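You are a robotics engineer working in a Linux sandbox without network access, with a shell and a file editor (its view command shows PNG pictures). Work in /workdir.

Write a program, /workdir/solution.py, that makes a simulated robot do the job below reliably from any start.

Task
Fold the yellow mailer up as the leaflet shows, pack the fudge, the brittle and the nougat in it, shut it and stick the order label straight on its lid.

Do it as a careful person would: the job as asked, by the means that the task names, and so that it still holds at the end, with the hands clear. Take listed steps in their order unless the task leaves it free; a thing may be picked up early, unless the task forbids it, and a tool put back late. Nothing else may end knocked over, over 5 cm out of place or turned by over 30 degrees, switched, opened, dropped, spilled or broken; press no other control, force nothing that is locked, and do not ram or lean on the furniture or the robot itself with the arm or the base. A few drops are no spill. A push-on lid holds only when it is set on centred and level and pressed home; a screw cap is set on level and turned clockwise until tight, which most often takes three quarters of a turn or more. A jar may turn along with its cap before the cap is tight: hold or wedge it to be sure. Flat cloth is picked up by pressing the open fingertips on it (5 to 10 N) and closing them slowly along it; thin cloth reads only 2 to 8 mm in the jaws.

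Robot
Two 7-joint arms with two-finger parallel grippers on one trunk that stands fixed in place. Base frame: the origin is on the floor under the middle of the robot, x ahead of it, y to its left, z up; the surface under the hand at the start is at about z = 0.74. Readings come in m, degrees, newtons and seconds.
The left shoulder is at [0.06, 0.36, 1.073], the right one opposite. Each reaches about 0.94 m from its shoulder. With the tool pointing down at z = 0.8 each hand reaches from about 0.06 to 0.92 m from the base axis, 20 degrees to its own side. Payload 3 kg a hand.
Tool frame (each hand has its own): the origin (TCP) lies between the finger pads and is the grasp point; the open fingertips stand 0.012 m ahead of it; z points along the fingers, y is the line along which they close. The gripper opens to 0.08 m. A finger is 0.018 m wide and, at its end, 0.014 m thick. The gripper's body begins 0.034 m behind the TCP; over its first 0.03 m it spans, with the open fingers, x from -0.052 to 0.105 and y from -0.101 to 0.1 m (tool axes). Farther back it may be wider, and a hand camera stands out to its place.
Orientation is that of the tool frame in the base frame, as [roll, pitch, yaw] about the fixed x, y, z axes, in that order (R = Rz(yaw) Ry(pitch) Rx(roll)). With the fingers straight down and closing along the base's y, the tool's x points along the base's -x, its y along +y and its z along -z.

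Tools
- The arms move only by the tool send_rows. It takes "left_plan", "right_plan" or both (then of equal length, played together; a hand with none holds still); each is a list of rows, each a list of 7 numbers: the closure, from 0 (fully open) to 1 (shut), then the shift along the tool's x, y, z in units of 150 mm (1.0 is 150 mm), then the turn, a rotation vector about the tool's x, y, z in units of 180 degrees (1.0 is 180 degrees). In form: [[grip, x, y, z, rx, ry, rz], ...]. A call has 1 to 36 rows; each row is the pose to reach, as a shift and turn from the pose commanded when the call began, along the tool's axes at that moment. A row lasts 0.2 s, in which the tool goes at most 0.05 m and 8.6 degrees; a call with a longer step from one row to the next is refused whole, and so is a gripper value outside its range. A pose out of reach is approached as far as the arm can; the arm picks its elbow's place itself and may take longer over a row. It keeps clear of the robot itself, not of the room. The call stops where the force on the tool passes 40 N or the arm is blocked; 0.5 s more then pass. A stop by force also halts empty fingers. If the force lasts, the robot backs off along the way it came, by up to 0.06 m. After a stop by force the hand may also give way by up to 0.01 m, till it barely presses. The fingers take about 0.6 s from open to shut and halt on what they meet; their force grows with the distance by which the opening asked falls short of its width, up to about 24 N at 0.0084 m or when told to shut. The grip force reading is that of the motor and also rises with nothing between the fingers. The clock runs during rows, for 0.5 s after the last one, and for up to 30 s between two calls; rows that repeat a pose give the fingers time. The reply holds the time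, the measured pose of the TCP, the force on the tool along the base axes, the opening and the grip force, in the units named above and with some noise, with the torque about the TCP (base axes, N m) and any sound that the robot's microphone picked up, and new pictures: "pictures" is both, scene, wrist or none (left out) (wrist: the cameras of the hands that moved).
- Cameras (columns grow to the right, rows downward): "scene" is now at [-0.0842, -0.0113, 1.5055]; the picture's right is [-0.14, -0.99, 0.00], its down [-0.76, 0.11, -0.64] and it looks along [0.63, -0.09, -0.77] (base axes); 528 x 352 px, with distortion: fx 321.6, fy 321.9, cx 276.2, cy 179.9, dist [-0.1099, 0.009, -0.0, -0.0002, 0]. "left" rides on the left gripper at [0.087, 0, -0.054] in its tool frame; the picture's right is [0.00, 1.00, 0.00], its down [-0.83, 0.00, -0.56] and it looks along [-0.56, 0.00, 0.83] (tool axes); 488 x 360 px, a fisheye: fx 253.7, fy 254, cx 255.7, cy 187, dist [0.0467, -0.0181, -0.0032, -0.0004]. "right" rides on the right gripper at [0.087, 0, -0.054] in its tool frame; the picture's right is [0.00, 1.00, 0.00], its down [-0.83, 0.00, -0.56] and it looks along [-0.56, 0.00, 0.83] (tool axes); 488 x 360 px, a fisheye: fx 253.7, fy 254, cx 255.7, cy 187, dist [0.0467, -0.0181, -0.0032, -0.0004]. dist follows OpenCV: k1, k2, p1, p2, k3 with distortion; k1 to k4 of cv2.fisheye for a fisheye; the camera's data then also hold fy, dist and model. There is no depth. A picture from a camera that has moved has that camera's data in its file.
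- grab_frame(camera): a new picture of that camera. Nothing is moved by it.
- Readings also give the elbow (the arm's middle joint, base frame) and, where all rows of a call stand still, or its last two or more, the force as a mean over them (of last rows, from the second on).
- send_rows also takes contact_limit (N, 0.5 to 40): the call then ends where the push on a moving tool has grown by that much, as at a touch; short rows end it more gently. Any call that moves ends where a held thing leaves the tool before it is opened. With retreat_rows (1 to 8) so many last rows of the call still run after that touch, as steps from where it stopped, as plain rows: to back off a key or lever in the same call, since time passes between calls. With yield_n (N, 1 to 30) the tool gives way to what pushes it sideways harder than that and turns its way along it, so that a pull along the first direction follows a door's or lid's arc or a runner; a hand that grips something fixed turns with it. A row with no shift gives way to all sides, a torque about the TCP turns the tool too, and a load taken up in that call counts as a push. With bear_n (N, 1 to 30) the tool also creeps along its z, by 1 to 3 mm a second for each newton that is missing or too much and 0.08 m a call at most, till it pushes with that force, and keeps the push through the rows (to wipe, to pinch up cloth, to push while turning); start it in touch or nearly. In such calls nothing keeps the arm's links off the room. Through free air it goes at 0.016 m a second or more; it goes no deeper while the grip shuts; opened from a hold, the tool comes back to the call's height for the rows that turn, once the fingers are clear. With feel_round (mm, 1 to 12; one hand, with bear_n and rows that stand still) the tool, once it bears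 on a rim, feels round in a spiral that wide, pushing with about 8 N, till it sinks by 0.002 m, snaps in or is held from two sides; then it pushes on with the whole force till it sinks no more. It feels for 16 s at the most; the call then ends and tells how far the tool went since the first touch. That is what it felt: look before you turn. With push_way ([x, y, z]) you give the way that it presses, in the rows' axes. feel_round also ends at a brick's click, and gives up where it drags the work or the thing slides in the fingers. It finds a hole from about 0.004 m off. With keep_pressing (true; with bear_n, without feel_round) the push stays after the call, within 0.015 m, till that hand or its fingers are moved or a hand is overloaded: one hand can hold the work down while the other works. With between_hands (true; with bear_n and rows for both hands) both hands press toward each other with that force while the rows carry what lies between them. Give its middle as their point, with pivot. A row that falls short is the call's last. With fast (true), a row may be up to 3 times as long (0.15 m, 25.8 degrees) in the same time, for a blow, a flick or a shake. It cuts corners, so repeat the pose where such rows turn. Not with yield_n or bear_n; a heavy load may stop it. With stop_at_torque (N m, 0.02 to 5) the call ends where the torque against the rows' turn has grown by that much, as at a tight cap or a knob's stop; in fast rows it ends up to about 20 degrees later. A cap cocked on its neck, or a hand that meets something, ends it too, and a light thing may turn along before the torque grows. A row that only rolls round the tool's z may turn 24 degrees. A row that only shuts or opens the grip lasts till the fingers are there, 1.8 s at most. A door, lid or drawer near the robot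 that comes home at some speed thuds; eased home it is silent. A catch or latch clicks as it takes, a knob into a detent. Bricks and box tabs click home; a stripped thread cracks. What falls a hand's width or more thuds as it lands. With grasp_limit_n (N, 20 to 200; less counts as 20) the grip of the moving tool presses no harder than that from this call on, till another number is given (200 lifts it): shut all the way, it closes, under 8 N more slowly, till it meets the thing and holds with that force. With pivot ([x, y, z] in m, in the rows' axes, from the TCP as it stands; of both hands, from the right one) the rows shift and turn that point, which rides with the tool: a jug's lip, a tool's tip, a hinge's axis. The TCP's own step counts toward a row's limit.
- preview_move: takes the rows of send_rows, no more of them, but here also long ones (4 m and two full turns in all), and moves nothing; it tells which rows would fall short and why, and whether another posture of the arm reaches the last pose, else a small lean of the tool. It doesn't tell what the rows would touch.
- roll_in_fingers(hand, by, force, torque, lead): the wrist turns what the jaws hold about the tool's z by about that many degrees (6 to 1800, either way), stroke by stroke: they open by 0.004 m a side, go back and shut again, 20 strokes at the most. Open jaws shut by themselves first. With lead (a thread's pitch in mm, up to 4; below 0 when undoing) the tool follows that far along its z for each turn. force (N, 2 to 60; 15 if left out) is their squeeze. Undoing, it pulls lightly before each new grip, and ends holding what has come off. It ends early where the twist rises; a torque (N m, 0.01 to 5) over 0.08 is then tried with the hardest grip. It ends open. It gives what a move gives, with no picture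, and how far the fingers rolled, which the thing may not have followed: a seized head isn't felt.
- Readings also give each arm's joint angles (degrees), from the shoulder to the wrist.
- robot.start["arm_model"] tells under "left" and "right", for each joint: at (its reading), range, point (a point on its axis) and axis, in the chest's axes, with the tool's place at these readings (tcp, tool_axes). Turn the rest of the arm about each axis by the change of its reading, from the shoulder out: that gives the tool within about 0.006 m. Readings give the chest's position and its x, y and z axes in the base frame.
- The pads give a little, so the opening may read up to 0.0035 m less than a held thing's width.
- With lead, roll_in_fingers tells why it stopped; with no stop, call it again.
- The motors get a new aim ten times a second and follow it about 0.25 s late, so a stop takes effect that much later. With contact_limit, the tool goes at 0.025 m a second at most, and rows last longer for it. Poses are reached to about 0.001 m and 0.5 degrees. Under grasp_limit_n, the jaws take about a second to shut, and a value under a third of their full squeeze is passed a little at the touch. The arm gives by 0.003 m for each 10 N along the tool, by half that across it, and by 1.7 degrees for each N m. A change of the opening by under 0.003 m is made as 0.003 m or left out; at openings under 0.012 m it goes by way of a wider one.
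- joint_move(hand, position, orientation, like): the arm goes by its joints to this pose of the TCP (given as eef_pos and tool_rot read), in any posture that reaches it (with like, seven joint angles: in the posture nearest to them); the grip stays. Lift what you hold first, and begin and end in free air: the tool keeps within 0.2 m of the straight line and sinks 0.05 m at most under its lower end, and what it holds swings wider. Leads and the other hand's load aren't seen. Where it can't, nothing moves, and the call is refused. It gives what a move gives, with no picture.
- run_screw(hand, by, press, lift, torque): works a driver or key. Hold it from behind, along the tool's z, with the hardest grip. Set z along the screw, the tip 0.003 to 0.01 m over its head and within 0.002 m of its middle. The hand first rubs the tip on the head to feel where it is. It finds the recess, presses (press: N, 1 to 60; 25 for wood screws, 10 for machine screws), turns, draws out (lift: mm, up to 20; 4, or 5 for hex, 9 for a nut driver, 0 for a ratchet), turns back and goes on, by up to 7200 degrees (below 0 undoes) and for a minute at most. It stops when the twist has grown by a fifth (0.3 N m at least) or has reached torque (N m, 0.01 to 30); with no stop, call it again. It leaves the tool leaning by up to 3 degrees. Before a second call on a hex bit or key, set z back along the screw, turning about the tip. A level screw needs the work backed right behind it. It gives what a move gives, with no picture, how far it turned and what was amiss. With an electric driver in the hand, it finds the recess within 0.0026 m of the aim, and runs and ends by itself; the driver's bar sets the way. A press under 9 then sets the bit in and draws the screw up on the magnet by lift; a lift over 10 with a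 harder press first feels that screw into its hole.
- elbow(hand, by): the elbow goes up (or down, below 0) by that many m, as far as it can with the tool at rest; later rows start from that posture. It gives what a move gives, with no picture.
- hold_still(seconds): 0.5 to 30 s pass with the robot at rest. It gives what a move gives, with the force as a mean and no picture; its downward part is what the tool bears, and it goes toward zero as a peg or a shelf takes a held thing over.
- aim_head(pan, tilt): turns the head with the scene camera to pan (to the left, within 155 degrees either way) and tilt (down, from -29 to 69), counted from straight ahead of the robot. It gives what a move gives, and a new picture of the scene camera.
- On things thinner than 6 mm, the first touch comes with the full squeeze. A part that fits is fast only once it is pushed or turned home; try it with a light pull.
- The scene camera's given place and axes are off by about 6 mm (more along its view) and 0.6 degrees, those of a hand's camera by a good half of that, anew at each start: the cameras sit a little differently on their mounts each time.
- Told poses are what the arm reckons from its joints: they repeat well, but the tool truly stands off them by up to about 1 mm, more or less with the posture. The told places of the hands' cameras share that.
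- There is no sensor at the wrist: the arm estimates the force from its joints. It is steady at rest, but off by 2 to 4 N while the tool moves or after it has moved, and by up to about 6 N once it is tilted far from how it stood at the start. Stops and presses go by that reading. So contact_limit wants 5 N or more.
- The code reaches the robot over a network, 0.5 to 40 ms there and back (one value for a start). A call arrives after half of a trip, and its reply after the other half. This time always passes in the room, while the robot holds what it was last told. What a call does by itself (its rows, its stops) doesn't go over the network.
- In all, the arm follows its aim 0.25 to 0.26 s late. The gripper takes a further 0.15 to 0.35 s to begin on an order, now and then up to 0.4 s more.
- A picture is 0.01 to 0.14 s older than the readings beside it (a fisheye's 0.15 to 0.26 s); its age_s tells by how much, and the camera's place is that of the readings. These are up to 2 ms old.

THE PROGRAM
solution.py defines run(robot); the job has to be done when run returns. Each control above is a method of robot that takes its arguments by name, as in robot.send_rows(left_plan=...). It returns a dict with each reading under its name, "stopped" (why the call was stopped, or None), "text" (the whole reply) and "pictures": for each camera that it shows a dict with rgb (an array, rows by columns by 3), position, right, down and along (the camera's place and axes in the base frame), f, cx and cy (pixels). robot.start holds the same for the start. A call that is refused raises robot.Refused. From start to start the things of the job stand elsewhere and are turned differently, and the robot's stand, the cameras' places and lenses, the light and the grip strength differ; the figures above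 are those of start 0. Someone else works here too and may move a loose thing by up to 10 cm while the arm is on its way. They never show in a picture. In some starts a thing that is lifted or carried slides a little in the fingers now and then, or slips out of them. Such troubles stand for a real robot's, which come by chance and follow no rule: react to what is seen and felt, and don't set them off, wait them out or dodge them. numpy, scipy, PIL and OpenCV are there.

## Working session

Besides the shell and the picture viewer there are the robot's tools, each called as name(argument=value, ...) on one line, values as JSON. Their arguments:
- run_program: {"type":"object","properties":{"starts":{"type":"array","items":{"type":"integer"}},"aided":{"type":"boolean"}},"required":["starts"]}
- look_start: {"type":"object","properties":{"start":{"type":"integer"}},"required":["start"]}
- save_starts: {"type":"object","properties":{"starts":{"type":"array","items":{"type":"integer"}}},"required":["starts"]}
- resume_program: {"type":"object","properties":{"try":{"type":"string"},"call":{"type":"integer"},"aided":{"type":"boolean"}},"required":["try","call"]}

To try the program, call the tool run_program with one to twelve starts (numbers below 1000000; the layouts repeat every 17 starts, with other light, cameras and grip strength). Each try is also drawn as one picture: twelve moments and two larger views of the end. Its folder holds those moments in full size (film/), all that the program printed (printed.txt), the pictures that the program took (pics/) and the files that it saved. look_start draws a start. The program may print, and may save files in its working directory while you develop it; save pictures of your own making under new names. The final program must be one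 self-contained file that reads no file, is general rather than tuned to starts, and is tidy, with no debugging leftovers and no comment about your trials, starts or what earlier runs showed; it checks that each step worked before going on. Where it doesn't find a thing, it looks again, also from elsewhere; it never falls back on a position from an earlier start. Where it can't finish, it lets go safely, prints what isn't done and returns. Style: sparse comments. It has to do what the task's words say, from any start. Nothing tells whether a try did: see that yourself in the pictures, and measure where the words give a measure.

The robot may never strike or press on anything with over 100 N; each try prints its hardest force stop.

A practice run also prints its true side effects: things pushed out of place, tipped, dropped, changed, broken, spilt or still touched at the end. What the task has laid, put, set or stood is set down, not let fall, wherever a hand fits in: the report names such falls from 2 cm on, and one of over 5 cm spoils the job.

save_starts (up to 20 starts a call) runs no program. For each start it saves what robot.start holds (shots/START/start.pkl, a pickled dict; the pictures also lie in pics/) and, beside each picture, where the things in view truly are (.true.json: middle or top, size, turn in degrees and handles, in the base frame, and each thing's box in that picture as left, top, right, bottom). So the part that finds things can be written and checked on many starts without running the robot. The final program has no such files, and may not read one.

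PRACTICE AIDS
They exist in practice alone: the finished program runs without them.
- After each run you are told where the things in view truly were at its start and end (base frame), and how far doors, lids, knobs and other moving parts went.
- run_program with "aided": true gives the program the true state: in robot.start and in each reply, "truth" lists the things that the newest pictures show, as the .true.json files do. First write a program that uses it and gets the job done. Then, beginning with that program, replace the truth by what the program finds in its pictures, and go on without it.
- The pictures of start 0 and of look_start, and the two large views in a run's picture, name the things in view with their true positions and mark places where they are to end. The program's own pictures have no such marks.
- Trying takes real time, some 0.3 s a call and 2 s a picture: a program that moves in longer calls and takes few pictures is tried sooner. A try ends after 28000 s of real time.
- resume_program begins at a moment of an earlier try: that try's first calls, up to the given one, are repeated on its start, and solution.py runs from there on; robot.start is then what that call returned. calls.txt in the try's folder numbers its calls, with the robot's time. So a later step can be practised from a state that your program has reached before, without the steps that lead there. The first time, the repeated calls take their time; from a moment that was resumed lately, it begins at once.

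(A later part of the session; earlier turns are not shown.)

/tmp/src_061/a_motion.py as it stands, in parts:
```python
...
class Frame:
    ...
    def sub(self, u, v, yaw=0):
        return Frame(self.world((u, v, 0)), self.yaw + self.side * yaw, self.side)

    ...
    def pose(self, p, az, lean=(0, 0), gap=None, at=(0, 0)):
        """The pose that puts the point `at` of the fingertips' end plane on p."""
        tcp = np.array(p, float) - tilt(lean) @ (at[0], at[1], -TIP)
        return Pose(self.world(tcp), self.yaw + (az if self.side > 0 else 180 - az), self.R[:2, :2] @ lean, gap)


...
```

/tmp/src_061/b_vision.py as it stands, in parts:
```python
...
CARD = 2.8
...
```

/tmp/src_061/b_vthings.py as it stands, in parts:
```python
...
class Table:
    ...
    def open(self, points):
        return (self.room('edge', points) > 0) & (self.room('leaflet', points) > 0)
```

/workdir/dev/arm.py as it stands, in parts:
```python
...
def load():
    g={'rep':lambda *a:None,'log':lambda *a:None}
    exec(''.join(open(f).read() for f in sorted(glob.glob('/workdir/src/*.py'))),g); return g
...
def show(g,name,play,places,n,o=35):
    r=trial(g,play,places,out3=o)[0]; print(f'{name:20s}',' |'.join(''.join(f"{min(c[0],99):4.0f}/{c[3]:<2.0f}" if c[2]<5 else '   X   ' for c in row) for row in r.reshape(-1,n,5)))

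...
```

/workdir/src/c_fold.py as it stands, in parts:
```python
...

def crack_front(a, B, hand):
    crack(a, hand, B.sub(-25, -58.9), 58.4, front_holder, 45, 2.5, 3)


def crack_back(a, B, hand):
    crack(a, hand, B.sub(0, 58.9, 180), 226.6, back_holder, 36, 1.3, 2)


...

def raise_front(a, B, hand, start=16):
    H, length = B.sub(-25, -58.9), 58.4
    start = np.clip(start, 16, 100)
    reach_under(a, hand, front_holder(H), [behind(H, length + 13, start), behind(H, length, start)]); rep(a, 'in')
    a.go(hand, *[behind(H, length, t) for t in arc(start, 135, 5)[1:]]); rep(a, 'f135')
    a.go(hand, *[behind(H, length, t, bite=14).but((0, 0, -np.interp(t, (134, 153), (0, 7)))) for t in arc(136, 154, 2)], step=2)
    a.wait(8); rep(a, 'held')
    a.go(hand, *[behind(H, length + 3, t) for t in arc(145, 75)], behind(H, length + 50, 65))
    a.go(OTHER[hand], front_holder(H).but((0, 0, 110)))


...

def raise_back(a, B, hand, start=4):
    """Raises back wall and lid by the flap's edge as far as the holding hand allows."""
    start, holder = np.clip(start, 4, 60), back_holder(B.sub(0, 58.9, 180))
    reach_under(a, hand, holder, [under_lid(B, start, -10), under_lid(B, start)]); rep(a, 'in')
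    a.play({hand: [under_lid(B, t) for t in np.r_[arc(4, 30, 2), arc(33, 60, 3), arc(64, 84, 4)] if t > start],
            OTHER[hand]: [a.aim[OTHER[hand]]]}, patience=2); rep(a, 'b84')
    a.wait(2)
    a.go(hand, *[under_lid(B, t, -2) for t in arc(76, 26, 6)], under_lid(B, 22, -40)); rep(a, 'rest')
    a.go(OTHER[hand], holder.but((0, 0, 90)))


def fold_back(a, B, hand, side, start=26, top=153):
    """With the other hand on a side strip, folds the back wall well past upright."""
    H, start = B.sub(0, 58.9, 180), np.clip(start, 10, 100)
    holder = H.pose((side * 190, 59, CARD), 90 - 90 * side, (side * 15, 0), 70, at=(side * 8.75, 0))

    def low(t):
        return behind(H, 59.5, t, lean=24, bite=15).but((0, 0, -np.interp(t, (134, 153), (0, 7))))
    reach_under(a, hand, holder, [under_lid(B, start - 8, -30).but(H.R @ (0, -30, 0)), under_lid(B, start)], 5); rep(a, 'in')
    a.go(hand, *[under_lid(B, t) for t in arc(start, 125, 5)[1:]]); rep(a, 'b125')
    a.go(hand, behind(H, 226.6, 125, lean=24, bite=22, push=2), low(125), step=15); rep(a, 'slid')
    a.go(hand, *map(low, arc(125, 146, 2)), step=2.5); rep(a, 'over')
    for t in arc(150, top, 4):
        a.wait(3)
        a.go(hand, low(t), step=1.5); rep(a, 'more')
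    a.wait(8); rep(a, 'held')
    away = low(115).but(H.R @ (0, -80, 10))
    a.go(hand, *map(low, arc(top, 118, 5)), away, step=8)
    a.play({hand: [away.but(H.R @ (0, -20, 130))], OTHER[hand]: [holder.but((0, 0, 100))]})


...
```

run_program(starts=[1], aided=true)

```text
start 1: the program ran to its end; ended at 14 s after 6 calls; force stops 0; side effects: none; picture: runs/063_start1/film.png
truly, at the start (base frame, m): yellow mailer middle [0.448, 0.045, 0.741], turned -98.0 degrees; fudge middle [0.524, 0.357, 0.748], turned -118.0 degrees; yellow mailer inside top [0.452, 0.044, 0.743], turned -98.0 degrees; brittle middle [0.658, 0.246, 0.748], turned -119.0 degrees; nougat middle [0.367, 0.327, 0.748], turned 128.0 degrees; order label middle [0.411, -0.335, 0.815], turned -90.0 degrees; yellow mailer left inner wall middle [0.474, 0.236, 0.741], turned to 0.0 degrees (shut 90.0, open 0.0); yellow mailer left wall top middle [0.47, 0.204, 0.741], turned to 0.0 degrees (shut 90.0, open 0.0); yellow mailer left outer wall middle [0.466, 0.172, 0.741], turned to -0.0 degrees (shut 90.0, open 0.0); yellow mailer left back ear middle [0.551, 0.153, 0.741], turned to 0.0 degrees (shut 90.0, open 0.0); yellow mailer right lid wing middle [0.609, -0.087, 0.741], turned to 0.0 degrees (shut 90.0, open 0.0); yellow mailer right back ear middle [0.519, -0.087, 0.741], turned to 0.0 degrees (shut 90.0, open 0.0); yellow mailer left front ear middle [0.378, 0.176, 0.741], turned to -0.0 degrees (shut 90.0, open 0.0); yellow mailer lid middle [0.622, 0.021, 0.741], turned to -0.0 degrees (shut 90.0, open 0.0); yellow mailer left lid wing middle [0.638, 0.129, 0.741], turned to 0.0 degrees (shut 90.0, open 0.0); yellow mailer tuck flap middle [0.705, 0.01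, 0.741], turned to -0.0 degrees (shut 90.0, open 0.0)
truly, at the end (base frame, m): yellow mailer middle [0.448, 0.045, 0.741], turned -98.0 degrees; fudge middle [0.524, 0.357, 0.748], turned -118.0 degrees; yellow mailer inside top [0.452, 0.044, 0.743], turned -98.0 degrees; brittle middle [0.658, 0.246, 0.748], turned -119.0 degrees; nougat middle [0.367, 0.327, 0.748], turned 128.0 degrees; order label middle [0.411, -0.335, 0.815], turned -90.0 degrees; yellow mailer left inner wall middle [0.474, 0.236, 0.741], turned to 0.0 degrees (shut 90.0, open 0.0); yellow mailer left wall top middle [0.47, 0.204, 0.741], turned to 0.0 degrees (shut 90.0, open 0.0); yellow mailer left back ear middle [0.551, 0.153, 0.741], turned to 0.0 degrees (shut 90.0, open 0.0); yellow mailer left outer wall middle [0.466, 0.172, 0.741], turned to -0.0 degrees (shut 90.0, open 0.0); label feeder middle [0.454, -0.335, 0.777], turned -90.0 degrees; yellow mailer left lid wing middle [0.638, 0.129, 0.741], turned to 0.0 degrees (shut 90.0, open 0.0); yellow mailer left front ear middle [0.378, 0.176, 0.741], turned to -0.0 degrees (shut 90.0, open 0.0); yellow mailer right inner wall middle [0.423, -0.147, 0.741], turned to 0.0 degrees (shut 90.0, open 0.0); yellow mailer right back ear middle [0.519, -0.087, 0.741], turned to 0.0 degrees (shut 90.0, open 0.0); yellow mailer right lid wing middle [0.609, -0.087, 0.741], turned to 0.0 degrees (shut 90.0, open 0.0)
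truly, parts that move: yellow mailer left inner wall turns from 90 (shut) to 0 (open) degrees: 0 at the start, 0 to 0 on the way, 0 at the end; yellow mailer left wall top turns from 90 (shut) to 0 (open) degrees: 0 at the start, 0 to 0 on the way, 0 at the end; yellow mailer left outer wall turns from 90 (shut) to 0 (open) degrees: -0 at the start, -0 to -0 on the way, -0 at the end; yellow mailer left back ear turns from 90 (shut) to 0 (open) degrees: 0 at the start, 0 to 0 on the way, 0 at the end; yellow mailer right lid wing turns from 90 (shut) to 0 (open) degrees: 0 at the start, 0 to 0 on the way, 0 at the end; yellow mailer right back ear turns from 90 (shut) to 0 (open) degrees: 0 at the start, 0 to 0 on the way, 0 at the end; yellow mailer left front ear turns from 90 (shut) to 0 (open) degrees: -0 at the start, -0 to -0 on the way, -0 at the end; yellow mailer lid turns from 90 (shut) to 0 (open) degrees: -0 at the start, -0 to -0 on the way, -0 at the end
```

run_program(starts=[2], aided=true)

```text
start 2: the program ran to its end; ended at 14 s after 6 calls; force stops 0; side effects: none; picture: runs/064_start2/film.png
truly, at the start (base frame, m): yellow mailer middle [0.526, -0.197, 0.741], turned -86.0 degrees; fudge middle [0.398, 0.11, 0.748], turned -161.0 degrees; yellow mailer inside top [0.53, -0.197, 0.743], turned -86.0 degrees; brittle middle [0.562, 0.176, 0.748], turned 29.0 degrees; nougat middle [0.71, 0.135, 0.748], turned -116.0 degrees; order label middle [0.62, -0.479, 0.815], turned -62.0 degrees; yellow mailer right front ear middle [0.448, -0.324, 0.741], turned to -0.0 degrees (shut 90.0, open 0.0); yellow mailer right outer wall middle [0.535, -0.325, 0.741], turned to -0.0 degrees (shut 90.0, open 0.0); yellow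 mailer front wall middle [0.438, -0.203, 0.741], turned to 0.0 degrees (shut 90.0, open 0.0); yellow mailer right wall top middle [0.537, -0.357, 0.741], turned to 0.0 degrees (shut 90.0, open 0.0); yellow mailer right inner wall middle [0.54, -0.39, 0.741], turned to 0.0 degrees (shut 90.0, open 0.0); yellow mailer left inner wall middle [0.512, -0.004, 0.741], turned to 0.0 degrees (shut 90.0, open 0.0); yellow mailer left wall top middle [0.515, -0.037, 0.741], turned to 0.0 degrees (shut 90.0, open 0.0); yellow mailer right back ear middle [0.622, -0.312, 0.741], turned to 0.0 degrees (shut 90.0, open 0.0); yellow mailer left outer wall middle [0.517, -0.069, 0.741], turned to -0.0 degrees (shut 90.0, open 0.0); yellow mailer back wall middle [0.615, -0.191, 0.741], turned to -0.0 degrees (shut 90.0, open 0.0)
truly, at the end (base frame, m): yellow mailer middle [0.526, -0.197, 0.741], turned -86.0 degrees; fudge middle [0.398, 0.11, 0.748], turned -161.0 degrees; yellow mailer inside top [0.53, -0.197, 0.743], turned -86.0 degrees; brittle middle [0.562, 0.176, 0.748], turned 29.0 degrees; nougat middle [0.71, 0.135, 0.748], turned -116.0 degrees; order label middle [0.62, -0.479, 0.815], turned -62.0 degrees; yellow mailer back wall middle [0.615, -0.191, 0.741], turned to -0.0 degrees (shut 90.0, open 0.0); yellow mailer right outer wall middle [0.535, -0.325, 0.741], turned to -0.0 degrees (shut 90.0, open 0.0); yellow mailer front wall middle [0.438, -0.203, 0.741], turned to 0.0 degrees (shut 90.0, open 0.0); yellow mailer right back ear middle [0.622, -0.312, 0.741], turned to 0.0 degrees (shut 90.0, open 0.0); yellow mailer right wall top middle [0.537, -0.357, 0.741], turned to 0.0 degrees (shut 90.0, open 0.0); yellow mailer right front ear middle [0.448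, -0.324, 0.741], turned to -0.0 degrees (shut 90.0, open 0.0); yellow mailer right inner wall middle [0.54, -0.39, 0.741], turned to 0.0 degrees (shut 90.0, open 0.0); yellow mailer left outer wall middle [0.517, -0.069, 0.741], turned to -0.0 degrees (shut 90.0, open 0.0); yellow mailer lid middle [0.701, -0.185, 0.741], turned to -0.0 degrees (shut 90.0, open 0.0); yellow mailer left back ear middle [0.604, -0.07, 0.741], turned to 0.0 degrees (shut 90.0, open 0.0)
truly, parts that move: yellow mailer right front ear turns from 90 (shut) to 0 (open) degrees: -0 at the start, -0 to -0 on the way, -0 at the end; yellow mailer right outer wall turns from 90 (shut) to 0 (open) degrees: -0 at the start, -0 to -0 on the way, -0 at the end; yellow mailer front wall turns from 90 (shut) to 0 (open) degrees: 0 at the start, 0 to 0 on the way, 0 at the end; yellow mailer right wall top turns from 90 (shut) to 0 (open) degrees: 0 at the start, 0 to 0 on the way, 0 at the end; yellow mailer right inner wall turns from 90 (shut) to 0 (open) degrees: 0 at the start, 0 to 0 on the way, 0 at the end; yellow mailer left inner wall turns from 90 (shut) to 0 (open) degrees: 0 at the start, 0 to 0 on the way, 0 at the end; yellow mailer left wall top turns from 90 (shut) to 0 (open) degrees: 0 at the start, 0 to 0 on the way, 0 at the end; yellow mailer right back ear turns from 90 (shut) to 0 (open) degrees: 0 at the start, 0 to 0 on the way, 0 at the end
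```

```bash
cd /workdir; cat runs/063*/log.txt runs/064*/log.txt
```

```text
wall 1798546571.6874287
left 50 like [-35,10,50,130,0.0,45,-75] got [-27,-5.1,42,133,4.4,50,-78] out=42 dt 2.7 real 8 off [0.3,-0.2,0.1] other [0.0,-0.1,0.0] None time_s: 2.7 left_eef_pos: [0.5403, 0.2298, 1.0051] left_tool_rot: [-179.9, 0.0, 90.1] left_contact_force: [0.3, 0.6, -1.7] left_ft_torque: [-0.04, -0.
right 50 like [-35,10,50,130,0.0,45,-75] got [-30,-5.5,44,134,5.3,50,-79] out=45 dt 3.2 real 8 off [0.5,-0.1,0.3] other [0.1,0.1,0.0] None time_s: 5.9 left_eef_pos: [0.5404, 0.2299, 1.0051] left_tool_rot: [-179.9, 0.0, 90.2] left_contact_force: [-0.1, 1.1, -0.9] left_ft_torque: [-0.09, -0
right 0 like [15,10,0.0,130,0.0,45,-75] got [8.0,-4.0,7.0,134,0.9,50,-76] out=7 dt 2.0 real 5 off [0.0,0.0,-0.3] other [-0.1,0.0,0.0] None time_s: 7.9 left_eef_pos: [0.5403, 0.2299, 1.0051] left_tool_rot: [-179.9, 0.0, 90.2] left_contact_force: [-0.3, 1.1, -1.2] left_ft_torque: [-0.11, -0
right 40 like [-25,10,40,130,0.0,45,15] got [-6.9,-4.2,22,134,2.0,50,14] out=22 dt 2.8 real 7 off [0.4,-0.1,0.5] other [0.0,0.1,0.0] None time_s: 10.7 left_eef_pos: [0.5403, 0.23, 1.0051] left_tool_rot: [-179.9, 0.0, 90.2] left_contact_force: [0.6, 1.6, -1.2] left_ft_torque: [-0.18, -0.0
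left 40 like [-25,10,40,130,0.0,45,-165] got [-20,-4.7,35,134,3.5,50,-168] out=35 dt 2.9 real 9 off [0.2,0.3,-0.5] other [0.0,0.0,-0.1] None time_s: 13.6 left_eef_pos: [0.5402, 0.2303, 1.0045] left_tool_rot: [-180.0, -0.2, -0.2] left_contact_force: [-0.8, -0.9, 0.1] left_ft_torque: [0.13, -
[-20,-2.5,35,135,1.9,47,-166] [540,229,985]
wall 1798546612.0576465
wall 1798546690.5910296
left 50 like [-35,10,50,130,0.0,45,-75] got [-29,-5.4,44,134,5.0,50,-79] out=44 dt 3.1 real 9 off [0.0,0.3,0.4] other [0.0,0.0,0.1] None time_s: 3.1 left_eef_pos: [0.54, 0.2303, 1.0054] left_tool_rot: [-179.9, 0.2, 90.0] left_contact_force: [0.6, 0.5, 0.3] left_ft_torque: [0.13, 0.24, -
right 50 like [-35,10,50,130,0.0,45,-75] got [-30,-5.4,45,134,5.1,51,-79] out=45 dt 2.7 real 8 off [0.0,-0.2,-0.3] other [0.0,0.0,-0.1] None time_s: 5.8 left_eef_pos: [0.54, 0.2303, 1.0053] left_tool_rot: [-179.9, 0.1, 90.1] left_contact_force: [-0.4, -0.9, -1.6] left_ft_torque: [0.16, 0.08
right 0 like [15,10,0.0,130,0.0,45,-75] got [10,-3.8,4.8,134,0.7,50,-76] out=5 dt 2.0 real 7 off [0.0,-0.1,-0.4] other [0.1,0.0,0.0] None time_s: 7.8 left_eef_pos: [0.5401, 0.2303, 1.0053] left_tool_rot: [-179.9, 0.1, 90.1] left_contact_force: [1.4, -0.4, -0.2] left_ft_torque: [0.07, 0.4
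right 40 like [-25,10,40,130,0.0,45,15] got [-4.8,-4.1,20,134,1.7,50,14] out=20 dt 2.8 real 9 off [0.0,0.0,-0.4] other [-0.1,-0.1,0.1] None time_s: 10.6 left_eef_pos: [0.54, 0.2302, 1.0054] left_tool_rot: [-179.9, 0.1, 90.1] left_contact_force: [0.4, -0.5, 0.2] left_ft_torque: [0.03, 0.21,
left 40 like [-25,10,40,130,0.0,45,-165] got [-21,-4.8,36,134,3.6,50,-168] out=36 dt 2.8 real 9 off [0.2,-0.4,0.4] other [0.0,0.0,0.1] None time_s: 13.4 left_eef_pos: [0.5402, 0.2296, 1.0054] left_tool_rot: [180.0, 0.0, -0.1] left_contact_force: [-0.9, 0.6, 0.4] left_ft_torque: [-0.1, 0.19
[-21,-2.6,36,135,2.0,47,-166] [540,230,985]
wall 1798546736.6022348
```

```bash
cd /workdir/dev; cat > w1.py <<'EOF'
from arm import *
import inspect
g=load(); src=open('/workdir/src/c_fold.py').read()
xs=(500,540,580,620); ys=(-60,0,60,120)
def run(name,play,yaw,o): show(g,name,play,[(x,y,yaw) for x in xs for y in ys],len(ys),o)
for lean,out in (((15,0),(0,30)),((15,0),(20,30)),((8,0),(0,30)),((8,0),(20,30)),((8,0),(40,40)),((8,10),(20,30)),((8,10),(40,40)),((8,-10),(20,30))):
    exec(src.replace("(side * 15, 0), 70, at=(side * 8.75, 0))","(side * %d, %d), 70, at=(side * 8.75, 0))"%lean),g)
    run(f'{lean}{out}',lambda a,B:g['fold_back'](a,B,'right',-1),180,{'left':out[0],'right':out[1]})
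EOF
time python w1.py
```

```text
(15, 0)(0, 30)         63/4   43/4    X      X    |  58/3   50/3    X      X    |  53/2   47/3   43/5    X    |  50/2   45/3   42/3   41/6 
(15, 0)(20, 30)        53/4    X      X     42/19 |  57/3   46/4    X      X    |  53/2   47/4   43/6    X    |  50/2   45/3   42/4   41/6 
(8, 0)(0, 30)          36/4   27/3   21/5    X    |  31/3   24/3   20/3   18/7  |  27/2   22/3   19/3   18/4  |  24/2   20/2   18/3   18/3 
(8, 0)(20, 30)         36/4   27/5   21/9    X    |  31/3   24/4   20/6   18/12 |  27/2   22/3   19/4   18/8  |  24/2   20/2   18/3   18/5 
(8, 0)(40, 40)         26/10  21/6    X      X    |  24/3   20/4   18/8    X    |  22/2   19/4   18/5   19/10 |  20/2   18/3   18/4   20/6 
(8, 10)(20, 30)        50/4   44/6   41/11   X    |  47/3   43/4   41/7   42/4  |  44/2   42/3   41/4   43/3  |  43/2   41/2   42/3   44/3 
(8, 10)(40, 40)        44/10   X     41/22  27/5  |  43/3   41/6   42/12   X    |  42/3   41/4   42/7   45/14 |  41/2   41/3   43/5   47/8 
(8, -10)(20, 30)       30/4   21/3   11/5    4/12 |  26/3   17/3    9/4    3/7  |  21/2   13/2    6/3    1/5  |  17/2    9/2    4/2    0/4 
real	0m6.525s
user	0m6.443s
sys	0m0.135s
```

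```bash
cd /workdir/dev; cat > w1.py <<'EOF'
from arm import *
import inspect
g=load(); src=open('/workdir/src/c_fold.py').read()
xs=(480,520,560,600); ys=(0,60,120,170)
def run(name,play,yaw,o): show(g,name,play,[(x,y,yaw) for x in xs for y in ys],len(ys),o)
for lean,u,sh,out in ((8,190,25,(10,30)),(4,194,25,(10,30)),(4,194,25,(25,25)),(0,198,25,(25,25)),(0,198,25,(40,40)),(0,198,25,(10,10))):
    s=src.replace("holder = H.pose((side * 190, 59, CARD), 90 - 90 * side, (side * 15, 0), 70, at=(side * 8.75, 0))",f"holder = H.pose((side * {u}, 59, CARD), 90 - 90 * side, (side * {lean}, 0), 70, at=(side * 8.75, 0)); B=B.sub(side*{sh},0); H=B.sub(0,58.9,180)")
    exec(s,g)
    run(f'{lean},{u},{sh}{out}',lambda a,B:g['fold_back'](a,B,'right',-1),180,{'left':out[0],'right':out[1]})
exec(src,g)
for o in (10,25,40):
  for n,p in (('crack_front',lambda a,B:g['crack_front'](a,B,'left')),('raise_front',lambda a,B:g['raise_front'](a,B,'left')),('crack_back',lambda a,B:g['crack_back'](a,B,'right')),('raise_back',lambda a,B:g['raise_back'](a,B,'right'))):
    run(n+str(o),p,180,o)
EOF
time python w1.py; cd ..; RUN=061 ./lg 9 'fold_back|b125|slid|over|more|held|plan' | head -12;  RUN=061 W=260 P=1 ./lg 6 | sed -n '/== fold_back/,$p' | head -24
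```

```text
8,190,25(10, 30)       50/4   33/9    X      X    |  47/3   42/6   39/13   X    |  45/3   41/4   39/8   40/13 |  43/2   40/3   39/5   40/7 
4,194,25(10, 30)       38/3   32/6   23/16   X    |  35/3   31/4   29/9   30/17 |  33/3   30/3   29/5   30/8  |  31/2   29/3   29/3   31/4 
4,194,25(25, 25)       43/5   35/11  29/28   X    |  38/4   33/7   29/16   X    |  35/3   31/5   29/9   30/16 |  33/2   30/3   29/5   30/8 
0,198,25(25, 25)       30/4   23/8   19/18  18/28 |  26/3   21/6   18/11  19/19 |  23/2   19/4   18/7   20/10 |  21/2   19/3   19/4   21/6 
0,198,25(40, 40)       20/5   18/18  19/30   X    |  20/4   18/8   19/24  22/29 |  19/3   18/5   20/11  24/23 |  18/2   19/4   22/6   26/10
0,198,25(10, 10)       48/3   36/3   25/7   20/16 |  39/3   29/3   22/4   19/7  |  33/2   25/3   20/3   18/4  |  28/2   22/3   19/3   18/3 
crack_front10           3/2    9/2   17/3   22/3  |   2/2    7/2   13/2   18/2  |   1/2    5/2   10/2   14/2  |   0/2    4/2    7/2   10/2 
raise_front10         -58/3  -22/3   10/3   10/3  | -50/2  -27/3   -2/3   17/3  | -42/2  -27/2   -7/2    8/2  | -35/2  -24/2  -10/2    2/2 
crack_back10           99/3   99/3   99/3   99/3  |  99/3   99/2   99/2   99/2  |  99/2   99/2   99/2   99/2  |  99/2   99/2   99/2   99/2 
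raise_back10           73/3   72/3   66/3   59/4  |  72/3   65/3   57/3   50/3  |  65/2   58/3   50/3   42/3  |  60/2   52/2   44/2   36/2 
crack_front25          42/2   54/2   63/3   66/3  |  40/2   48/2   55/2   57/2  |  37/2   44/2   48/2   48/2  |  35/2   39/2   41/2   40/2 
raise_front25         -23/3   -4/3   19/3   22/3  | -12/2   -1/2   15/3   28/3  |  -5/2    3/2   14/2   22/2  |  -0/2    6/2   12/2   17/2 
crack_back25           99/4   99/4   99/3   99/3  |  99/3   99/2   99/2   99/2  |  99/2   99/2   99/2   99/2  |  99/2   99/2   99/2   99/2 
raise_back25           77/3   76/4   75/4   74/4  |  75/3   74/3   73/3   69/3  |  74/3   72/3   67/3   60/3  |  72/2   67/2   60/2   52/2 
crack_front40          85/3   98/3   99/4   99/4  |  79/2   89/2   93/3   90/3  |  74/2   79/2   79/2   76/2  |  68/2   69/2   67/2   63/2 
raise_front40          24/2   33/3   44/3   49/3  |  32/2   38/2   43/2   45/2  |  36/2   38/2   39/2   39/2  |  36/2   36/2   35/2   34/2 
crack_back40           99/6   99/5   99/4   99/4  |  99/4   99/3   99/3   99/3  |  99/2   99/2   99/2   99/2  |  99/2   99/2   99/2   99/2 
raise_back40           80/4   79/4   79/4   78/4  |  78/3   77/3   76/3   75/3  |  77/3   75/3   74/3   72/3  |  75/2   74/2   72/2   66/2 
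/workdir/runs/061_start9
plan None 2 [623,-1.9,-166] ('right', -1) 0.0 now 34.0
held 80.9 fw=149 lfe=-36 rfe=-36 <628,-6 y-166 t0>  L[-0.7,-1.0,15] R[-0.1,5.2,11]
== fold_back('right', -1, 32, 153) 144.0 rfe=-17 l=7 bw=32 <628,-6 y-166 t0>  L[-2.5,-0.1,-0.2] R[-1.0,0.1,0.0] l[26,25,21,126,-46,30,98] r[-4,35,-1,95,37,68,-128]
b125 157.6 l=15 rfe=-17 <628,-6 y-166 t0>  L[-2.9,-1.0,11] R[0.4,1.0,1.1]
slid 160.5 bw=122 l=7 rfe=-17 <628,-6 y-166 t0>  L[-3.5,-2.3,12] R[-0.7,2.2,1.5]
over 163.4 bw=140 rbe=-6 l=7 rfe=-17 lbe=-6 <628,-6 y-166 t0>  L[-3.9,-1.4,11] R[3.4,4.5,16]
more 168.0 bw=145 rbe=-19 l=7 rfe=-17 lbe=-19 <628,-6 y-166 t0>  L[-4.1,-1.3,11] R[6.5,4.2,17]
more 172.6 bw=149 rbe=-30 l=7 rfe=-17 lbe=-30 <628,-6 y-166 t0>  L[-4.1,-1.3,11] R[5.9,2.7,19]
held 181.1 bw=152 rbe=-44 rfe=-17 fw=87 lbe=-44 <628,-6 y-166 t0>  L[-4.1,-1.2,11] R[4.0,2.0,16]
plan ('left', -1) 13 [522,99,-94] None 0.0 now 10325.4
STOP stopped in row 4 (right hand): the held thing left the tool off 3 381.9 riw=106 llw=3 rwt=69 lbe=-17 <527,125 y-92 t0>  L[-1.3,2.7,-0.7] R[-0.4,-0.7,0.9] l[26,19,-21,126,52,48,-128] r[4
== fold_back('left', 1, 28, 153) 217.8 lfe=-25 l=9 bw=28 <586,-3 y-16 t0>  L[4.0,331,148] F[2.5,0.1,-1.2] g40.0/0 R[-183,2.1,103] F[0.5,-1.3,0.8] g69.0/0 l[-17,34,15,100,28,62,-127] r[29,21,21,130,-45,30,104]
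hold 221.3 lfe=-25 l=9 bw=28 <586,-3 y-16 t0>  L[4.3,331,148] F[3.7,0.2,-1.5] g40.0/0 R[-183,2.5,18] F[-0.8,0.6,-0.5] g69.0/0
in 227.0 lfe=-25 l=9 bw=28 <586,-3 y-16 t0>  L[3.5,258,97] F[0.6,1.3,0.0] g40.0/0 R[-183,2.8,18] F[-0.8,0.9,-0.5] g69.0/0
b125 231.6 l=21 bw=79 lfe=-25 <534,-100 y-16 t0>  L[23,64,180] F[-1.5,0.8,5.7] g39.7/0 R[-160,110,18] F[-1.5,0.3,0.0] g69.0/0
slid 234.5 l=42 bw=30 <535,-127 y-8 t0>  L[41,177,46] F[0.8,-0.3,-0.8] g40.0/0 R[-148,158,18] F[-0.7,0.9,-0.3] g69.0/0
over 237.4 l=42 bw=30 <535,-127 y-8 t0>  L[39,166,31] F[1.0,-0.7,0.2] g40.0/0 R[-148,158,18] F[-0.8,0.9,-0.3] g69.0/0
more 242.0 l=42 bw=30 <535,-127 y-8 t0>  L[39,164,27] F[2.2,-0.8,0.4] g40.0/0 R[-148,158,18] F[-0.8,0.9,-0.2] g69.0/0
more 246.6 l=42 bw=30 <535,-127 y-8 t0>  L[39,163,24] F[1.7,-0.8,-0.1] g40.0/0 R[-148,158,18] F[-0.8,0.8,-0.4] g69.0/0
held 255.1 l=41 bw=30 <535,-127 y-8 t0>  L[39,163,24] F[1.8,-0.9,0.0] g40.0/0 R[-148,158,18] F[-0.7,0.9,-0.2] g69.0/0
look#15 call 187 t=266.6 share=0.95 [-0.2,0.0,-0.0] bw=33 l=40/40 rbe=1 lbe=1
plan ('left', -1) 6 [570,-53,-1.0] ('left', 1) 0.0 now 45.8
sweet#16 fudge [-0.5,-0.1,0.0]
gripped 287.5 rfe=-25 l=40 lfe=-25 <535,-128 y-7 t0>  L[-47,558,19] F[1.3,-0.0,0.0] g37.4/12
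down 291.0 rfe=-25 l=40 lfe=-25 <535,-128 y-7 t0>  L[-130,608,19] F[0.1,-0.2,-0.9] g37.4/11
look#17 call 210 t=302.6 share=0.98 [1.1,0.4,0.3]
== pinch_front('left', -1, 0) 302.6 lfe=-25 rfe=-25 bw=32 l=40 <535,-128 y-7 t0>  L[-76,-113,92] F[0.2,-2.0,1.0] g39.4/0 l[38,46,23,92,-33,44,71] r[-12,-31,-8,155,-4,56,-16]
dragged 308.0 lfe=-25 bw=31 rfe=-25 l=38 <568,-52 y-1 t0>  L[-74,-60,44] F[1.5,-0.9,0.0] g2.8/44
look#18 call 220 t=314.4 share=0.98 [-0.2,-0.3,-0.2]
== elbow 319.5 rfe=-25 lfe=-25 l=38 <568,-52 y-1 t0>  l[-3,-36,8,157,6,59,-70] r[13,-1,-5,130,0,51,-81] left hand: row 1
look#19 call 230 t=325.4 share=0.95 [-0.2,0.2,-0.2]
== fold_back('left', 1, 57, 157) 325.4 lfe=-25 l=38 bw=32 <568,-52 y-1 t0>  L[1.3,259,240] F[1.5,-1.7,-0.3] g40.3/0 R[-185,1.0,103] F[0.2,-0.6,-0.4] g70.0/0 l[-3,5,12,130,45,51,-114] r[21,10,18,149,-54,16,92]
hold 329.9 lfe=-25 bw=32 l=38 <568,-52 y-1 t0>  L[1.8,259,240] F[0.6,-1.9,-0.2] g40.3/0 R[-184,1.1,18] F[-1.2,0.3,-0.1] g70.0/0
in 335.4 lfe=-25 l=38 bw=32 <568,-52 y-1 t0>  L[1.2,184,178] F[1.1,-0.2,-1.8] g40.3/0 R[-184,1.2,18] F[-1.2,0.4,-0.6] g70.0/0
b125 338.7 l=66 lfe=-25 bw=57 <569,-124 y-2 t0>  L[-3.0,29,177] F[2.7,1.8,-0.2] g40.3/0 R[-187,70,18] F[-1.4,0.3,-0.8] g70.0/0
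real	0m6.736s
user	0m6.869s
sys	0m0.040s
```

```bash
cd /workdir; for s in 0 1 2 3 4 6 7 8 9 11 12 13; do RUN=061 W=200 P=1 ./lg $s | sed -n '/== fold_back/,$p' | sed -n '1,2p' | sed -E 's/ [a-z]+=-?[0-9]+//g'; done; grep -n "" runs/061_start6/calls.txt | sed -n '170,178p' | cut -c1-400
```

```text
== fold_back('left', 1, 31, 153) 258.7 <655,-84 y5 t0>  L[-2.2,329,157] F[-0.9,1.4,-2.0] g40.3/0 R[-185,0.5,96] F[0.1,-0.1,-0.4] g69.1/0 l[-22,21,28,124,42,38,-114] r[43,15,-13,147,-
hold 262.4 <655,-84 y5 t0>  L[-1.8,329,157] F[-0.3,1.5,-2.3] g40.3/0 R[-184,0.7,17] F[-3.4,-3.1,16] g69.1/0
== fold_back('right', 1, 30, 153) 264.2 <535,93 y-163 t0>  L[-185,0.0,97] F[0.0,-0.3,-1.1] g69.6/0 R[1.3,327,154] F[-1.6,1.7,-0.5] g40.0/0 l[21,48,-6,79,14,66,-154] r[-9,26,16,114,34
hold 267.9 <536,92 y-163 t0>  L[-186,-0.6,17] F[2.8,-1.6,7.4] g69.6/0 R[2.0,326,154] F[-1.2,1.3,-0.6] g40.0/0
== fold_back('left', 1, 31, 153) 261.5 <553,-81 y-12 t0>  L[1.3,326,157] F[1.8,-0.5,-0.1] g40.0/0 R[-183,0.6,97] F[-0.1,-0.6,-0.5] g69.0/0 l[-14,24,20,117,35,52,-123] r[-6,16,48,146,
hold 266.0 <552,-81 y-12 t0>  L[3.7,327,157] F[1.0,-1.0,-0.4] g40.0/0 R[-183,0.8,17] F[-1.1,-6.6,14] g68.8/0
== fold_back('right', -1, 31, 153) 190.2 <654,34 y-163 t0>  L[185,0.5,97] F[-0.6,-2.9,-0.1] g69.9/0 R[-1.9,326,157] F[-0.6,-0.9,2.3] g40.3/0 l[15,27,28,125,-51,32,101] r[0,44,-
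hold 193.8 <654,34 y-163 t0>  L[185,1.0,17] F[-0.2,-5.7,12] g70.2/0 R[-1.5,326,157] F[-0.5,-1.2,0.8] g40.3/0
== fold_back('right', -1, 30, 153) 186.4 <586,79 y162 t0>  L[185,1.3,96] F[0.4,1.7,-0.8] g69.0/0 R[-2.8,327,154] F[-1.1,1.3,1.3] g39.6/0 l[-4,10,25,154,-71,6,74] r[7,1,6,150,73
hold 189.8 <586,79 y162 t0>  L[184,-0.4,17] F[2.8,-0.1,20] g69.0/0 R[-1.9,326,154] F[-1.5,0.8,1.9] g39.6/0
== fold_back('left', 1, 28, 153) 217.8 <586,-3 y-16 t0>  L[4.0,331,148] F[2.5,0.1,-1.2] g40.0/0 R[-183,2.1,103] F[0.5,-1.3,0.8] g69.0/0 l[-17,34,15,100,28,62,-127] r[29,21,21,130,-45
hold 221.3 <586,-3 y-16 t0>  L[4.3,331,148] F[3.7,0.2,-1.5] g40.0/0 R[-183,2.5,18] F[-0.8,0.6,-0.5] g69.0/0
== fold_back('left', 1, 19, 153) 430.8 <647,-139 y12 t0>  L[-1.8,345,112] F[-0.4,-3.2,0.8] g40.0/0 R[-186,-1.6,98] F[1.0,-1.1,2.7] g69.9/0 l[35,20,-19,132,62,32,-115] r[23,10,-5,154,-35,1,41]
hold 435.1 <647,-139 y12 t0>  L[-1.2,345,112] F[0.3,-1.8,-1.5] g40.0/0 R[-186,0.8,17] F[-2.3,-3.6,14] g69.9/0
== fold_back('right', 1, 31, 153) 301.3 <507,92 y165 t0>  L[-185,1.9,96] F[0.2,-0.5,-0.7] g68.7/0 R[2.3,324,159] F[-0.2,3.2,0.0] g40.3/0 l[16,54,15,70,-10,72,-164] r[72,-17,-56,162,6
hold 305.7 <507,92 y165 t0>  L[-185,0.4,17] F[5.7,-1.6,10] g69.0/0 R[4.7,325,159] F[-0.6,2.3,-0.2] g40.3/0
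== fold_back('right', -1, 32, 153) 144.0 <628,-6 y-166 t0>  L[185,-1.3,96] F[-2.5,-0.1,-0.2] g69.9/0 R[2.3,325,160] F[-1.0,0.1,0.0] g39.7/0 l[26,25,21,126,-46,30,98] r[-4,35,-1,95,37
hold 147.6 <628,-6 y-166 t0>  L[183,-1.2,17] F[-3.2,-2.2,12] g69.9/0 R[1.5,325,160] F[-1.0,-1.0,-0.2] g39.7/0
== fold_back('left', 1, 31, 153) 223.7 <581,4 y10 t0>  L[-0.7,328,156] F[0.2,1.8,-1.3] g39.9/0 R[-185,0.2,97] F[0.3,-1.4,-0.5] g68.7/0 l[26,6,-30,142,59,46,-132] r[42,13,-2,146,-45,1
hold 227.3 <581,4 y10 t0>  L[-0.1,328,157] F[0.3,0.2,-0.9] g39.9/0 R[-185,1.5,17] F[-1.5,-4.0,14] g68.4/0
== fold_back('left', 1, 31, 153) 190.8 <597,-46 y6 t0>  L[-2.5,327,156] F[2.4,-0.4,-0.2] g40.0/0 R[-184,-1.7,96] F[0.6,-0.6,0.6] g69.7/0 l[-15,11,17,136,52,41,-124] r[34,12,1,149,-49
hold 194.4 <597,-46 y6 t0>  L[-1.7,327,156] F[2.5,0.5,-1.1] g40.0/0 R[-184,-1.2,17] F[0.4,-2.0,15] g69.7/0
== fold_back('left', -1, 31, 153) 228.5 <490,-8 y-10 t0>  L[2.1,326,158] F[-0.5,3.0,1.0] g39.7/0 R[184,-1.2,97] F[-0.2,-0.8,0.1] g70.1/0 l[-10,12,6,132,42,54,-134] r[13,50,16,79,-4,
hold 232.2 <491,-8 y-10 t0>  L[0.9,325,158] F[-0.4,3.0,1.2] g39.7/0 R[183,-0.5,17] F[-2.1,-0.5,8.4] g69.8/0
170:170 223.7 s send_rows
171:171 227.0 s send_rows
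172:172 231.6 s send_rows
173:173 234.5 s send_rows
174:174 237.4 s send_rows
175:175 240.9 s hold_still
176:176 242.0 s send_rows
177:177 245.5 s hold_still
178:178 246.6 s send_rows
```

```bash
cd /workdir; for d in runs/059_start14 runs/061_start9 runs/061_start12; do echo $d; grep -E '^(near|palm|shut|pressed|opened|home|STOP)' $d/log.txt | sed -E 's/ (lfe|rfe|lbe|rbe|llw|rlw|l|tf|fw|bw)=-?[0-9]+//g; s/<[^>]*>//; s/ l\[.*//' | cut -c1-200 | head -${N:-17}; done; ls runs | sed -E 's/_.*//' | uniq -c | tail -25 | tr '\n' ';'
```

```text
runs/059_start14
STOP stopped in row 7 (right hand): the force on the tool passed its limit at 40 N (the readings are from after the stop); the commanded pose is now the measured one off 15 76.7    L[-82,112,18] F[-1.
STOP stopped in row 7 (right hand): the force on the tool passed its limit at 40 N (the readings are from after the stop); the commanded pose is now the measured one off 13 95.6    L[-40,146,17] F[0.4
STOP stopped in row 6 (right hand): the force on the tool passed its limit at 40 N (the readings are from after the stop); the commanded pose is now the measured one off 15 97.3    L[-37,147,18] F[-1.
STOP stopped in row 2 (left hand): the force on the tool passed its limit at 40 N (the readings are from after the stop); the commanded pose is now the measured one off 8 128.4   L[-26,30,18] F[-3.2,0
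near 407.9 rwt=78   L[-127,60,140] F[-2.7,-2.9,0.5] g0.0 R[91,-25,36] F[0.1,-0.2,2.3] g20.1
shut 409.6 riw=110 rwt=70   L[-126,57,139] F[-2.2,-2.6,0.3] g0.0 R[95,-26,36] F[-0.5,-0.8,2.0] g9.5
pressed 411.6 riw=106 rwt=75   L[-125,57,140] F[-2.5,-2.3,-0.1] g0.0 R[96,-25,35] F[5.9,-7.3,29] g9.5
STOP stopped in row 2 (right hand): the force on the tool passed its limit at 40 N (the readings are from after the stop); the commanded pose is now the measured one off 6 412.5 riw=86 rwt=93   L[-126
opened 413.8 riw=86 rwt=93   L[-127,58,140] F[-2.6,-4.1,0.0] g0.0 R[94,-24,30] F[-2.5,-2.1,15] g20.5
home 415.0 riw=86 rwt=93   L[-126,58,140] F[-2.5,-3.9,0.0] g0.0 R[94,-24,30] F[-1.2,-5.1,25] g20.5
STOP stopped in row 5 (left hand): the force on the tool changed by as much as was asked; the commanded pose now lies on the row's line, as far along as the tool got off 1 446.0 rwt=93 riw=86   L[-491
STOP  off 41 484.2 riw=86 rwt=93   L[-96,-0.6,54] F[-3.5,-3.3,-0.8] g48.3 R[74,-58,43] F[-1.3,-0.8,6.1] g2.7
near 583.2 liw=100 lwt=72 riw=86 rwt=93   L[-91,-25,36] F[-3.8,-1.9,7.1] g16.7 R[74,-59,42] F[-1.4,0.2,3.5] g2.7
shut 585.0 liw=108 lwt=72 riw=86 rwt=93   L[-94,-26,35] F[-0.9,-2.9,3.7] g9.5 R[74,-59,42] F[-1.4,-0.5,4.3] g2.7
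pressed 586.9 liw=100 lwt=81 riw=86 rwt=93   L[-94,-25,34] F[-6.4,-7.9,29] g9.5 R[75,-59,42] F[-1.3,0.3,6.5] g3.0 heard: click, click
STOP stopped in row 5 (left hand): the force on the tool passed its limit at 40 N (the readings are from after the stop); the commanded pose is now the measured one off 7 588.4 riw=86 rwt=93   L[-94,-
opened 589.1 riw=86 rwt=93   L[-94,-27,30] F[1.2,-9.4,15] g20.5 R[75,-58,43] F[-2.6,2.5,-0.6] g2.7
runs/061_start9
STOP stopped in row 31 (left hand): the arm was blocked (arm near the other arm); the commanded pose is now the measured one off 11 296.8   L[-75,-60,44] F[-1.6,2.6,0.2] g2.9/28 R[72,12,53] F[1.7,-0.1
STOP  off 9 334.6   L[-76,-59,44] F[-3.0,0.5,10] g2.9/28 R[84,-73,49] F[3.1,0.3,0.1] g75.6/0
near 380.4 riw=106 rwt=69   L[-124,59,141] F[-1.1,2.3,-0.9] g0.0/22 R[93,-25,35] F[0.3,0.9,1.5] g15.1/5
STOP stopped in row 4 (right hand): the held thing left the tool; the commanded pose is now the measured one off 3 381.9 riw=106 rwt=69   L[-124,59,141] F[-1.3,2.7,-0.7] g0.0/22 R[94,-25,34] F[-0.4,-0
palm 381.9 riw=106 rwt=69   L[-124,59,141] F[-1.3,2.7,-0.7] g0.0/22 R[94,-25,34] F[-0.4,-0.7,0.9] g14.1/2
shut 383.6 riw=107 rwt=73   L[-125,56,141] F[-0.8,3.2,-1.2] g0.0/23 R[95,-25,33] F[-0.2,0.4,5.5] g9.5/28
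pressed 385.1 riw=107 rwt=73   L[-125,56,141] F[-1.5,3.0,-1.5] g0.0/22 R[95,-25,33] F[5.2,-3.8,21] g9.5/28
opened 387.5 riw=98 rwt=69   L[-128,61,141] F[-1.7,3.1,-1.0] g0.0/22 R[90,-24,33] F[0.8,1.6,1.1] g20.6/1
home 388.9 rwt=75   L[-127,59,141] F[-1.8,3.1,-1.0] g0.0/22 R[91,-25,32] F[3.3,-4.7,21] g19.9/0
palm 391.5 riw=107 rwt=69   L[-124,60,141] F[-1.9,3.0,-0.8] g0.0/22 R[94,-25,32] F[2.5,-1.5,7.4] g14.5/1
shut 393.2 riw=108 rwt=72   L[-125,56,141] F[-1.9,3.3,-1.2] g0.0/22 R[95,-25,32] F[1.3,-0.6,6.2] g9.5/28
pressed 394.5 riw=109 rwt=71   L[-125,56,141] F[-2.0,3.3,-1.3] g0.0/22 R[95,-25,32] F[5.0,-4.1,18] g9.5/28
opened 396.8 riw=99 rwt=68   L[-127,60,141] F[-2.1,2.5,-0.3] g0.0/22 R[91,-25,32] F[0.6,1.7,1.2] g19.9/1
home 398.3 rwt=75   L[-127,59,141] F[-2.3,2.8,0.0] g0.0/22 R[91,-24,32] F[2.7,-4.6,22] g21.2/7
STOP stopped in row 3 (right hand): the held thing left the tool; the commanded pose is now the measured one off 0 399.4 riw=96 rwt=72   L[-130,61,141] F[-2.2,2.6,-0.2] g0.0/22 R[91,-24,34] F[0.4,0.9,
palm 401.2 riw=106 rwt=69   L[-125,60,141] F[-2.2,2.9,-0.1] g0.0/22 R[94,-25,32] F[1.1,1.8,0.4] g14.1/1
shut 402.9 riw=111 rwt=69   L[-126,57,141] F[-2.5,3.5,-0.3] g0.0/22 R[95,-24,33] F[0.9,-0.7,3.4] g9.5/28
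runs/061_start12
STOP stopped in row 5 (left hand): the force on the tool changed by as much as was asked; the commanded pose now lies on the row's line, as far along as the tool got off 5 38.6    L[261,453,25] F[1.8,
STOP  off 19 304.9   L[-74,-59,44] F[-0.1,0.0,7.6] g3.0/45 R[76,11,54] F[1.8,0.5,0.8] g36.2/0
STOP stopped in row 5 (right hand): the held thing left the tool; the commanded pose is now the measured one off 2 389.8 riw=111 rwt=68   L[-119,68,140] F[0.5,1.9,0.8] g0.0/35 R[94,-25,34] F[0.2,0.3,0
near 389.8 riw=111 rwt=68   L[-119,68,140] F[0.5,1.9,0.8] g0.0/35 R[94,-25,34] F[0.2,0.3,0.4] g13.8/2
palm 391.4 riw=108 rwt=69   L[-123,66,141] F[0.6,2.0,0.5] g0.0/34 R[94,-24,32] F[0.6,-0.4,5.5] g13.8/2
shut 393.1 riw=111 rwt=69   L[-125,58,141] F[0.6,2.7,0.6] g0.0/34 R[96,-25,32] F[0.6,-0.3,3.8] g9.2/45
pressed 394.6 riw=111 rwt=69   L[-125,57,141] F[0.5,3.1,-0.1] g0.0/34 R[95,-25,32] F[5.7,-5.1,18] g9.2/45
opened 397.1 riw=100 rwt=68   L[-127,63,141] F[-0.1,2.0,0.5] g0.0/35 R[90,-26,32] F[-0.2,0.1,1.5] g20.3/0
home 398.5 riw=98 rwt=74   L[-124,68,141] F[-0.1,2.2,0.6] g0.0/35 R[91,-25,32] F[-0.8,-2.4,21] g19.7/0
palm 401.2 riw=108 rwt=70   L[-125,62,141] F[-0.3,2.5,0.5] g0.0/35 R[94,-24,32] F[2.8,-1.0,7.2] g13.2/2
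shut 402.9 riw=112 rwt=68   L[-125,58,141] F[-0.5,3.2,0.8] g0.0/34 R[95,-25,32] F[2.5,-1.6,5.1] g9.2/45
pressed 404.2 riw=112 rwt=68   L[-125,57,141] F[-0.6,2.9,0.7] g0.0/35 R[95,-25,32] F[5.5,-4.0,18] g9.2/45
opened 406.5 riw=98 rwt=68   L[-128,62,140] F[0.8,2.0,-0.4] g0.0/35 R[90,-25,33] F[0.8,0.7,0.6] g20.3/0
home 407.4 rwt=75   L[-128,61,141] F[1.3,2.5,-0.1] g0.0/35 R[91,-24,32] F[1.8,-5.9,24] g21.3/5
STOP stopped in row 3 (right hand): the held thing left the tool; the commanded pose is now the measured one off 0 409.5 riw=107 rwt=70   L[-125,62,140] F[1.2,2.2,0.1] g0.0/35 R[94,-25,32] F[0.0,1.0,-
palm 409.5 riw=107 rwt=70   L[-125,62,140] F[1.2,2.2,0.1] g0.0/35 R[94,-25,32] F[0.0,1.0,-0.3] g13.8/2
shut 411.3 riw=112 rwt=68   L[-126,58,141] F[1.3,3.3,0.4] g0.0/34 R[95,-26,33] F[-0.6,-0.7,1.8] g9.2/45
      1 040;      1 041;      1 042;      1 043;      1 044;      1 045;      1 046;      1 047;      1 048;      1 049;      1 050;      1 051;      6 052;     11 053;      1 054;      1 055;      1 056;      6 057;      1 058;      4 059;      1 060;     12 061;     12 062;      1 063;      1 064;
```

```bash
cd /workdir; grep -l "heard.*click" runs/*/log.txt | while read f; do echo "$f"; grep -B1 "heard.*click" $f | grep -v '^--' | sed -E 's/ (lfe|rfe|lbe|rbe|llw|rlw|l|tf|fw|bw)=-?[0-9]+//g; s/<[^>]*>//; s/ l\[.*//' | cut -c1-190; done | tail -60
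```

```text
runs/040_start9/log.txt
['stops so far: 1, the hardest at 40 N']
h12 201.1 riw=99 row=90 rwt=80 low=0.8 lwt=1.3 liw=1.1 [622,0,741 y-90.0 t0]  L[-76.5,-59.3,42.8] F[-3.2,2.3,11.4] g2.9/28 R[93.6,-23.7,28.8] F[-0.6,-4.5,9.0] g24.4/0  heard: click, click 
['heard: click, click', 'stops so far: 1, the hardest at 40 N']
runs/041_start9/log.txt
opened 190.7 riw=106 row=90 rwt=74 low=0.8 lwt=1.3 liw=1.1 [621,-1,742 y-90.0 t0]  L[-76.0,-59.6,43.3] F[-1.9,1.4,6.9] g2.9/28 R[95.2,-23.6,34.7] F[-0.5,1.9,0.1] g20.4/0  
h10 191.4 riw=94 row=90 rwt=87 low=0.8 lwt=1.3 liw=1.1 [621,-1,741 y-90.0 t0]  L[-76.0,-59.6,43.2] F[-1.4,2.6,5.6] g2.9/28 R[93.0,-22.6,28.1] F[1.9,-2.7,12.5] g20.4/0  heard: click, click 
runs/047_start9/log.txt
pressed 214.2 row=90 riw=105.4 rwt=75.2 [621,2,742 y-89.0 t0]  L[-124.7,55.0,141.5] F[-1.3,3.4,0.0] g0.0/21 R[95.0,-25.9,31.7] F[4.7,-3.7,23.6] g9.5/28  
opened 215.7 riw=96 row=90.5 rwt=83.2 [621,2,741 y-89.0 t0]  L[-124.7,55.2,141.3] F[-1.3,3.1,0.6] g0.0/20 R[94.4,-25.7,30.7] F[-0.2,-0.7,13.1] g20.4/0  heard: click, click 
pressed 284.9 low=90 liw=108 lwt=72 riw=90 row=90 rwt=89 [620,-1,742 y-89.0 t0]  L[-95.2,-25.5,31.3] F[-0.3,-5.8,22.2] g9.5/28 R[74.2,-58.3,43.0] F[1.2,1.5,-1.1] g2.7/28  
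opened 286.4 low=90 liw=92 lwt=88 riw=90 row=90 rwt=89 [620,0,742 y-89.0 t0]  L[-95.0,-25.3,29.6] F[3.0,-1.0,12.5] g20.4/0 R[74.6,-58.6,43.2] F[-1.0,1.2,0.7] g2.7/28  heard: click, click 
runs/048_start9/log.txt
pressed 300.9 low=90 liw=108 lwt=73 riw=90 rwt=89 row=90 [620,1,741 y-88.0 t0]  L[-94.8,-23.8,31.3] F[-7.6,-4.2,24.5] g9.5/28 R[74.3,-59.8,44.0] F[2.5,0.3,-0.6] g2.9/28  
opened 302.4 liw=91 low=90 lwt=89 riw=90 rwt=89 row=90 [620,1,742 y-88.0 t0]  L[-94.3,-23.7,29.4] F[0.4,0.5,12.8] g20.4/0 R[74.1,-59.7,44.2] F[1.4,0.7,-0.6] g2.9/28  heard: click, click 
runs/059_start14/log.txt
pressed 411.6 riw=106 rwt=75   L[-125,57,140] F[-2.5,-2.3,-0.1] g0.0 R[96,-25,35] F[5.9,-7.3,29] g9.5
STOP stopped in row 2 (right hand): the force on the tool passed its limit at 40 N (the readings are from after the stop); the commanded pose is now the measured one off 6 412.5 riw=86 rwt=9
shut 585.0 liw=108 lwt=72 riw=86 rwt=93   L[-94,-26,35] F[-0.9,-2.9,3.7] g9.5 R[74,-59,42] F[-1.4,-0.5,4.3] g2.7
pressed 586.9 liw=100 lwt=81 riw=86 rwt=93   L[-94,-25,34] F[-6.4,-7.9,29] g9.5 R[75,-59,42] F[-1.3,0.3,6.5] g3.0 heard: click, click
```

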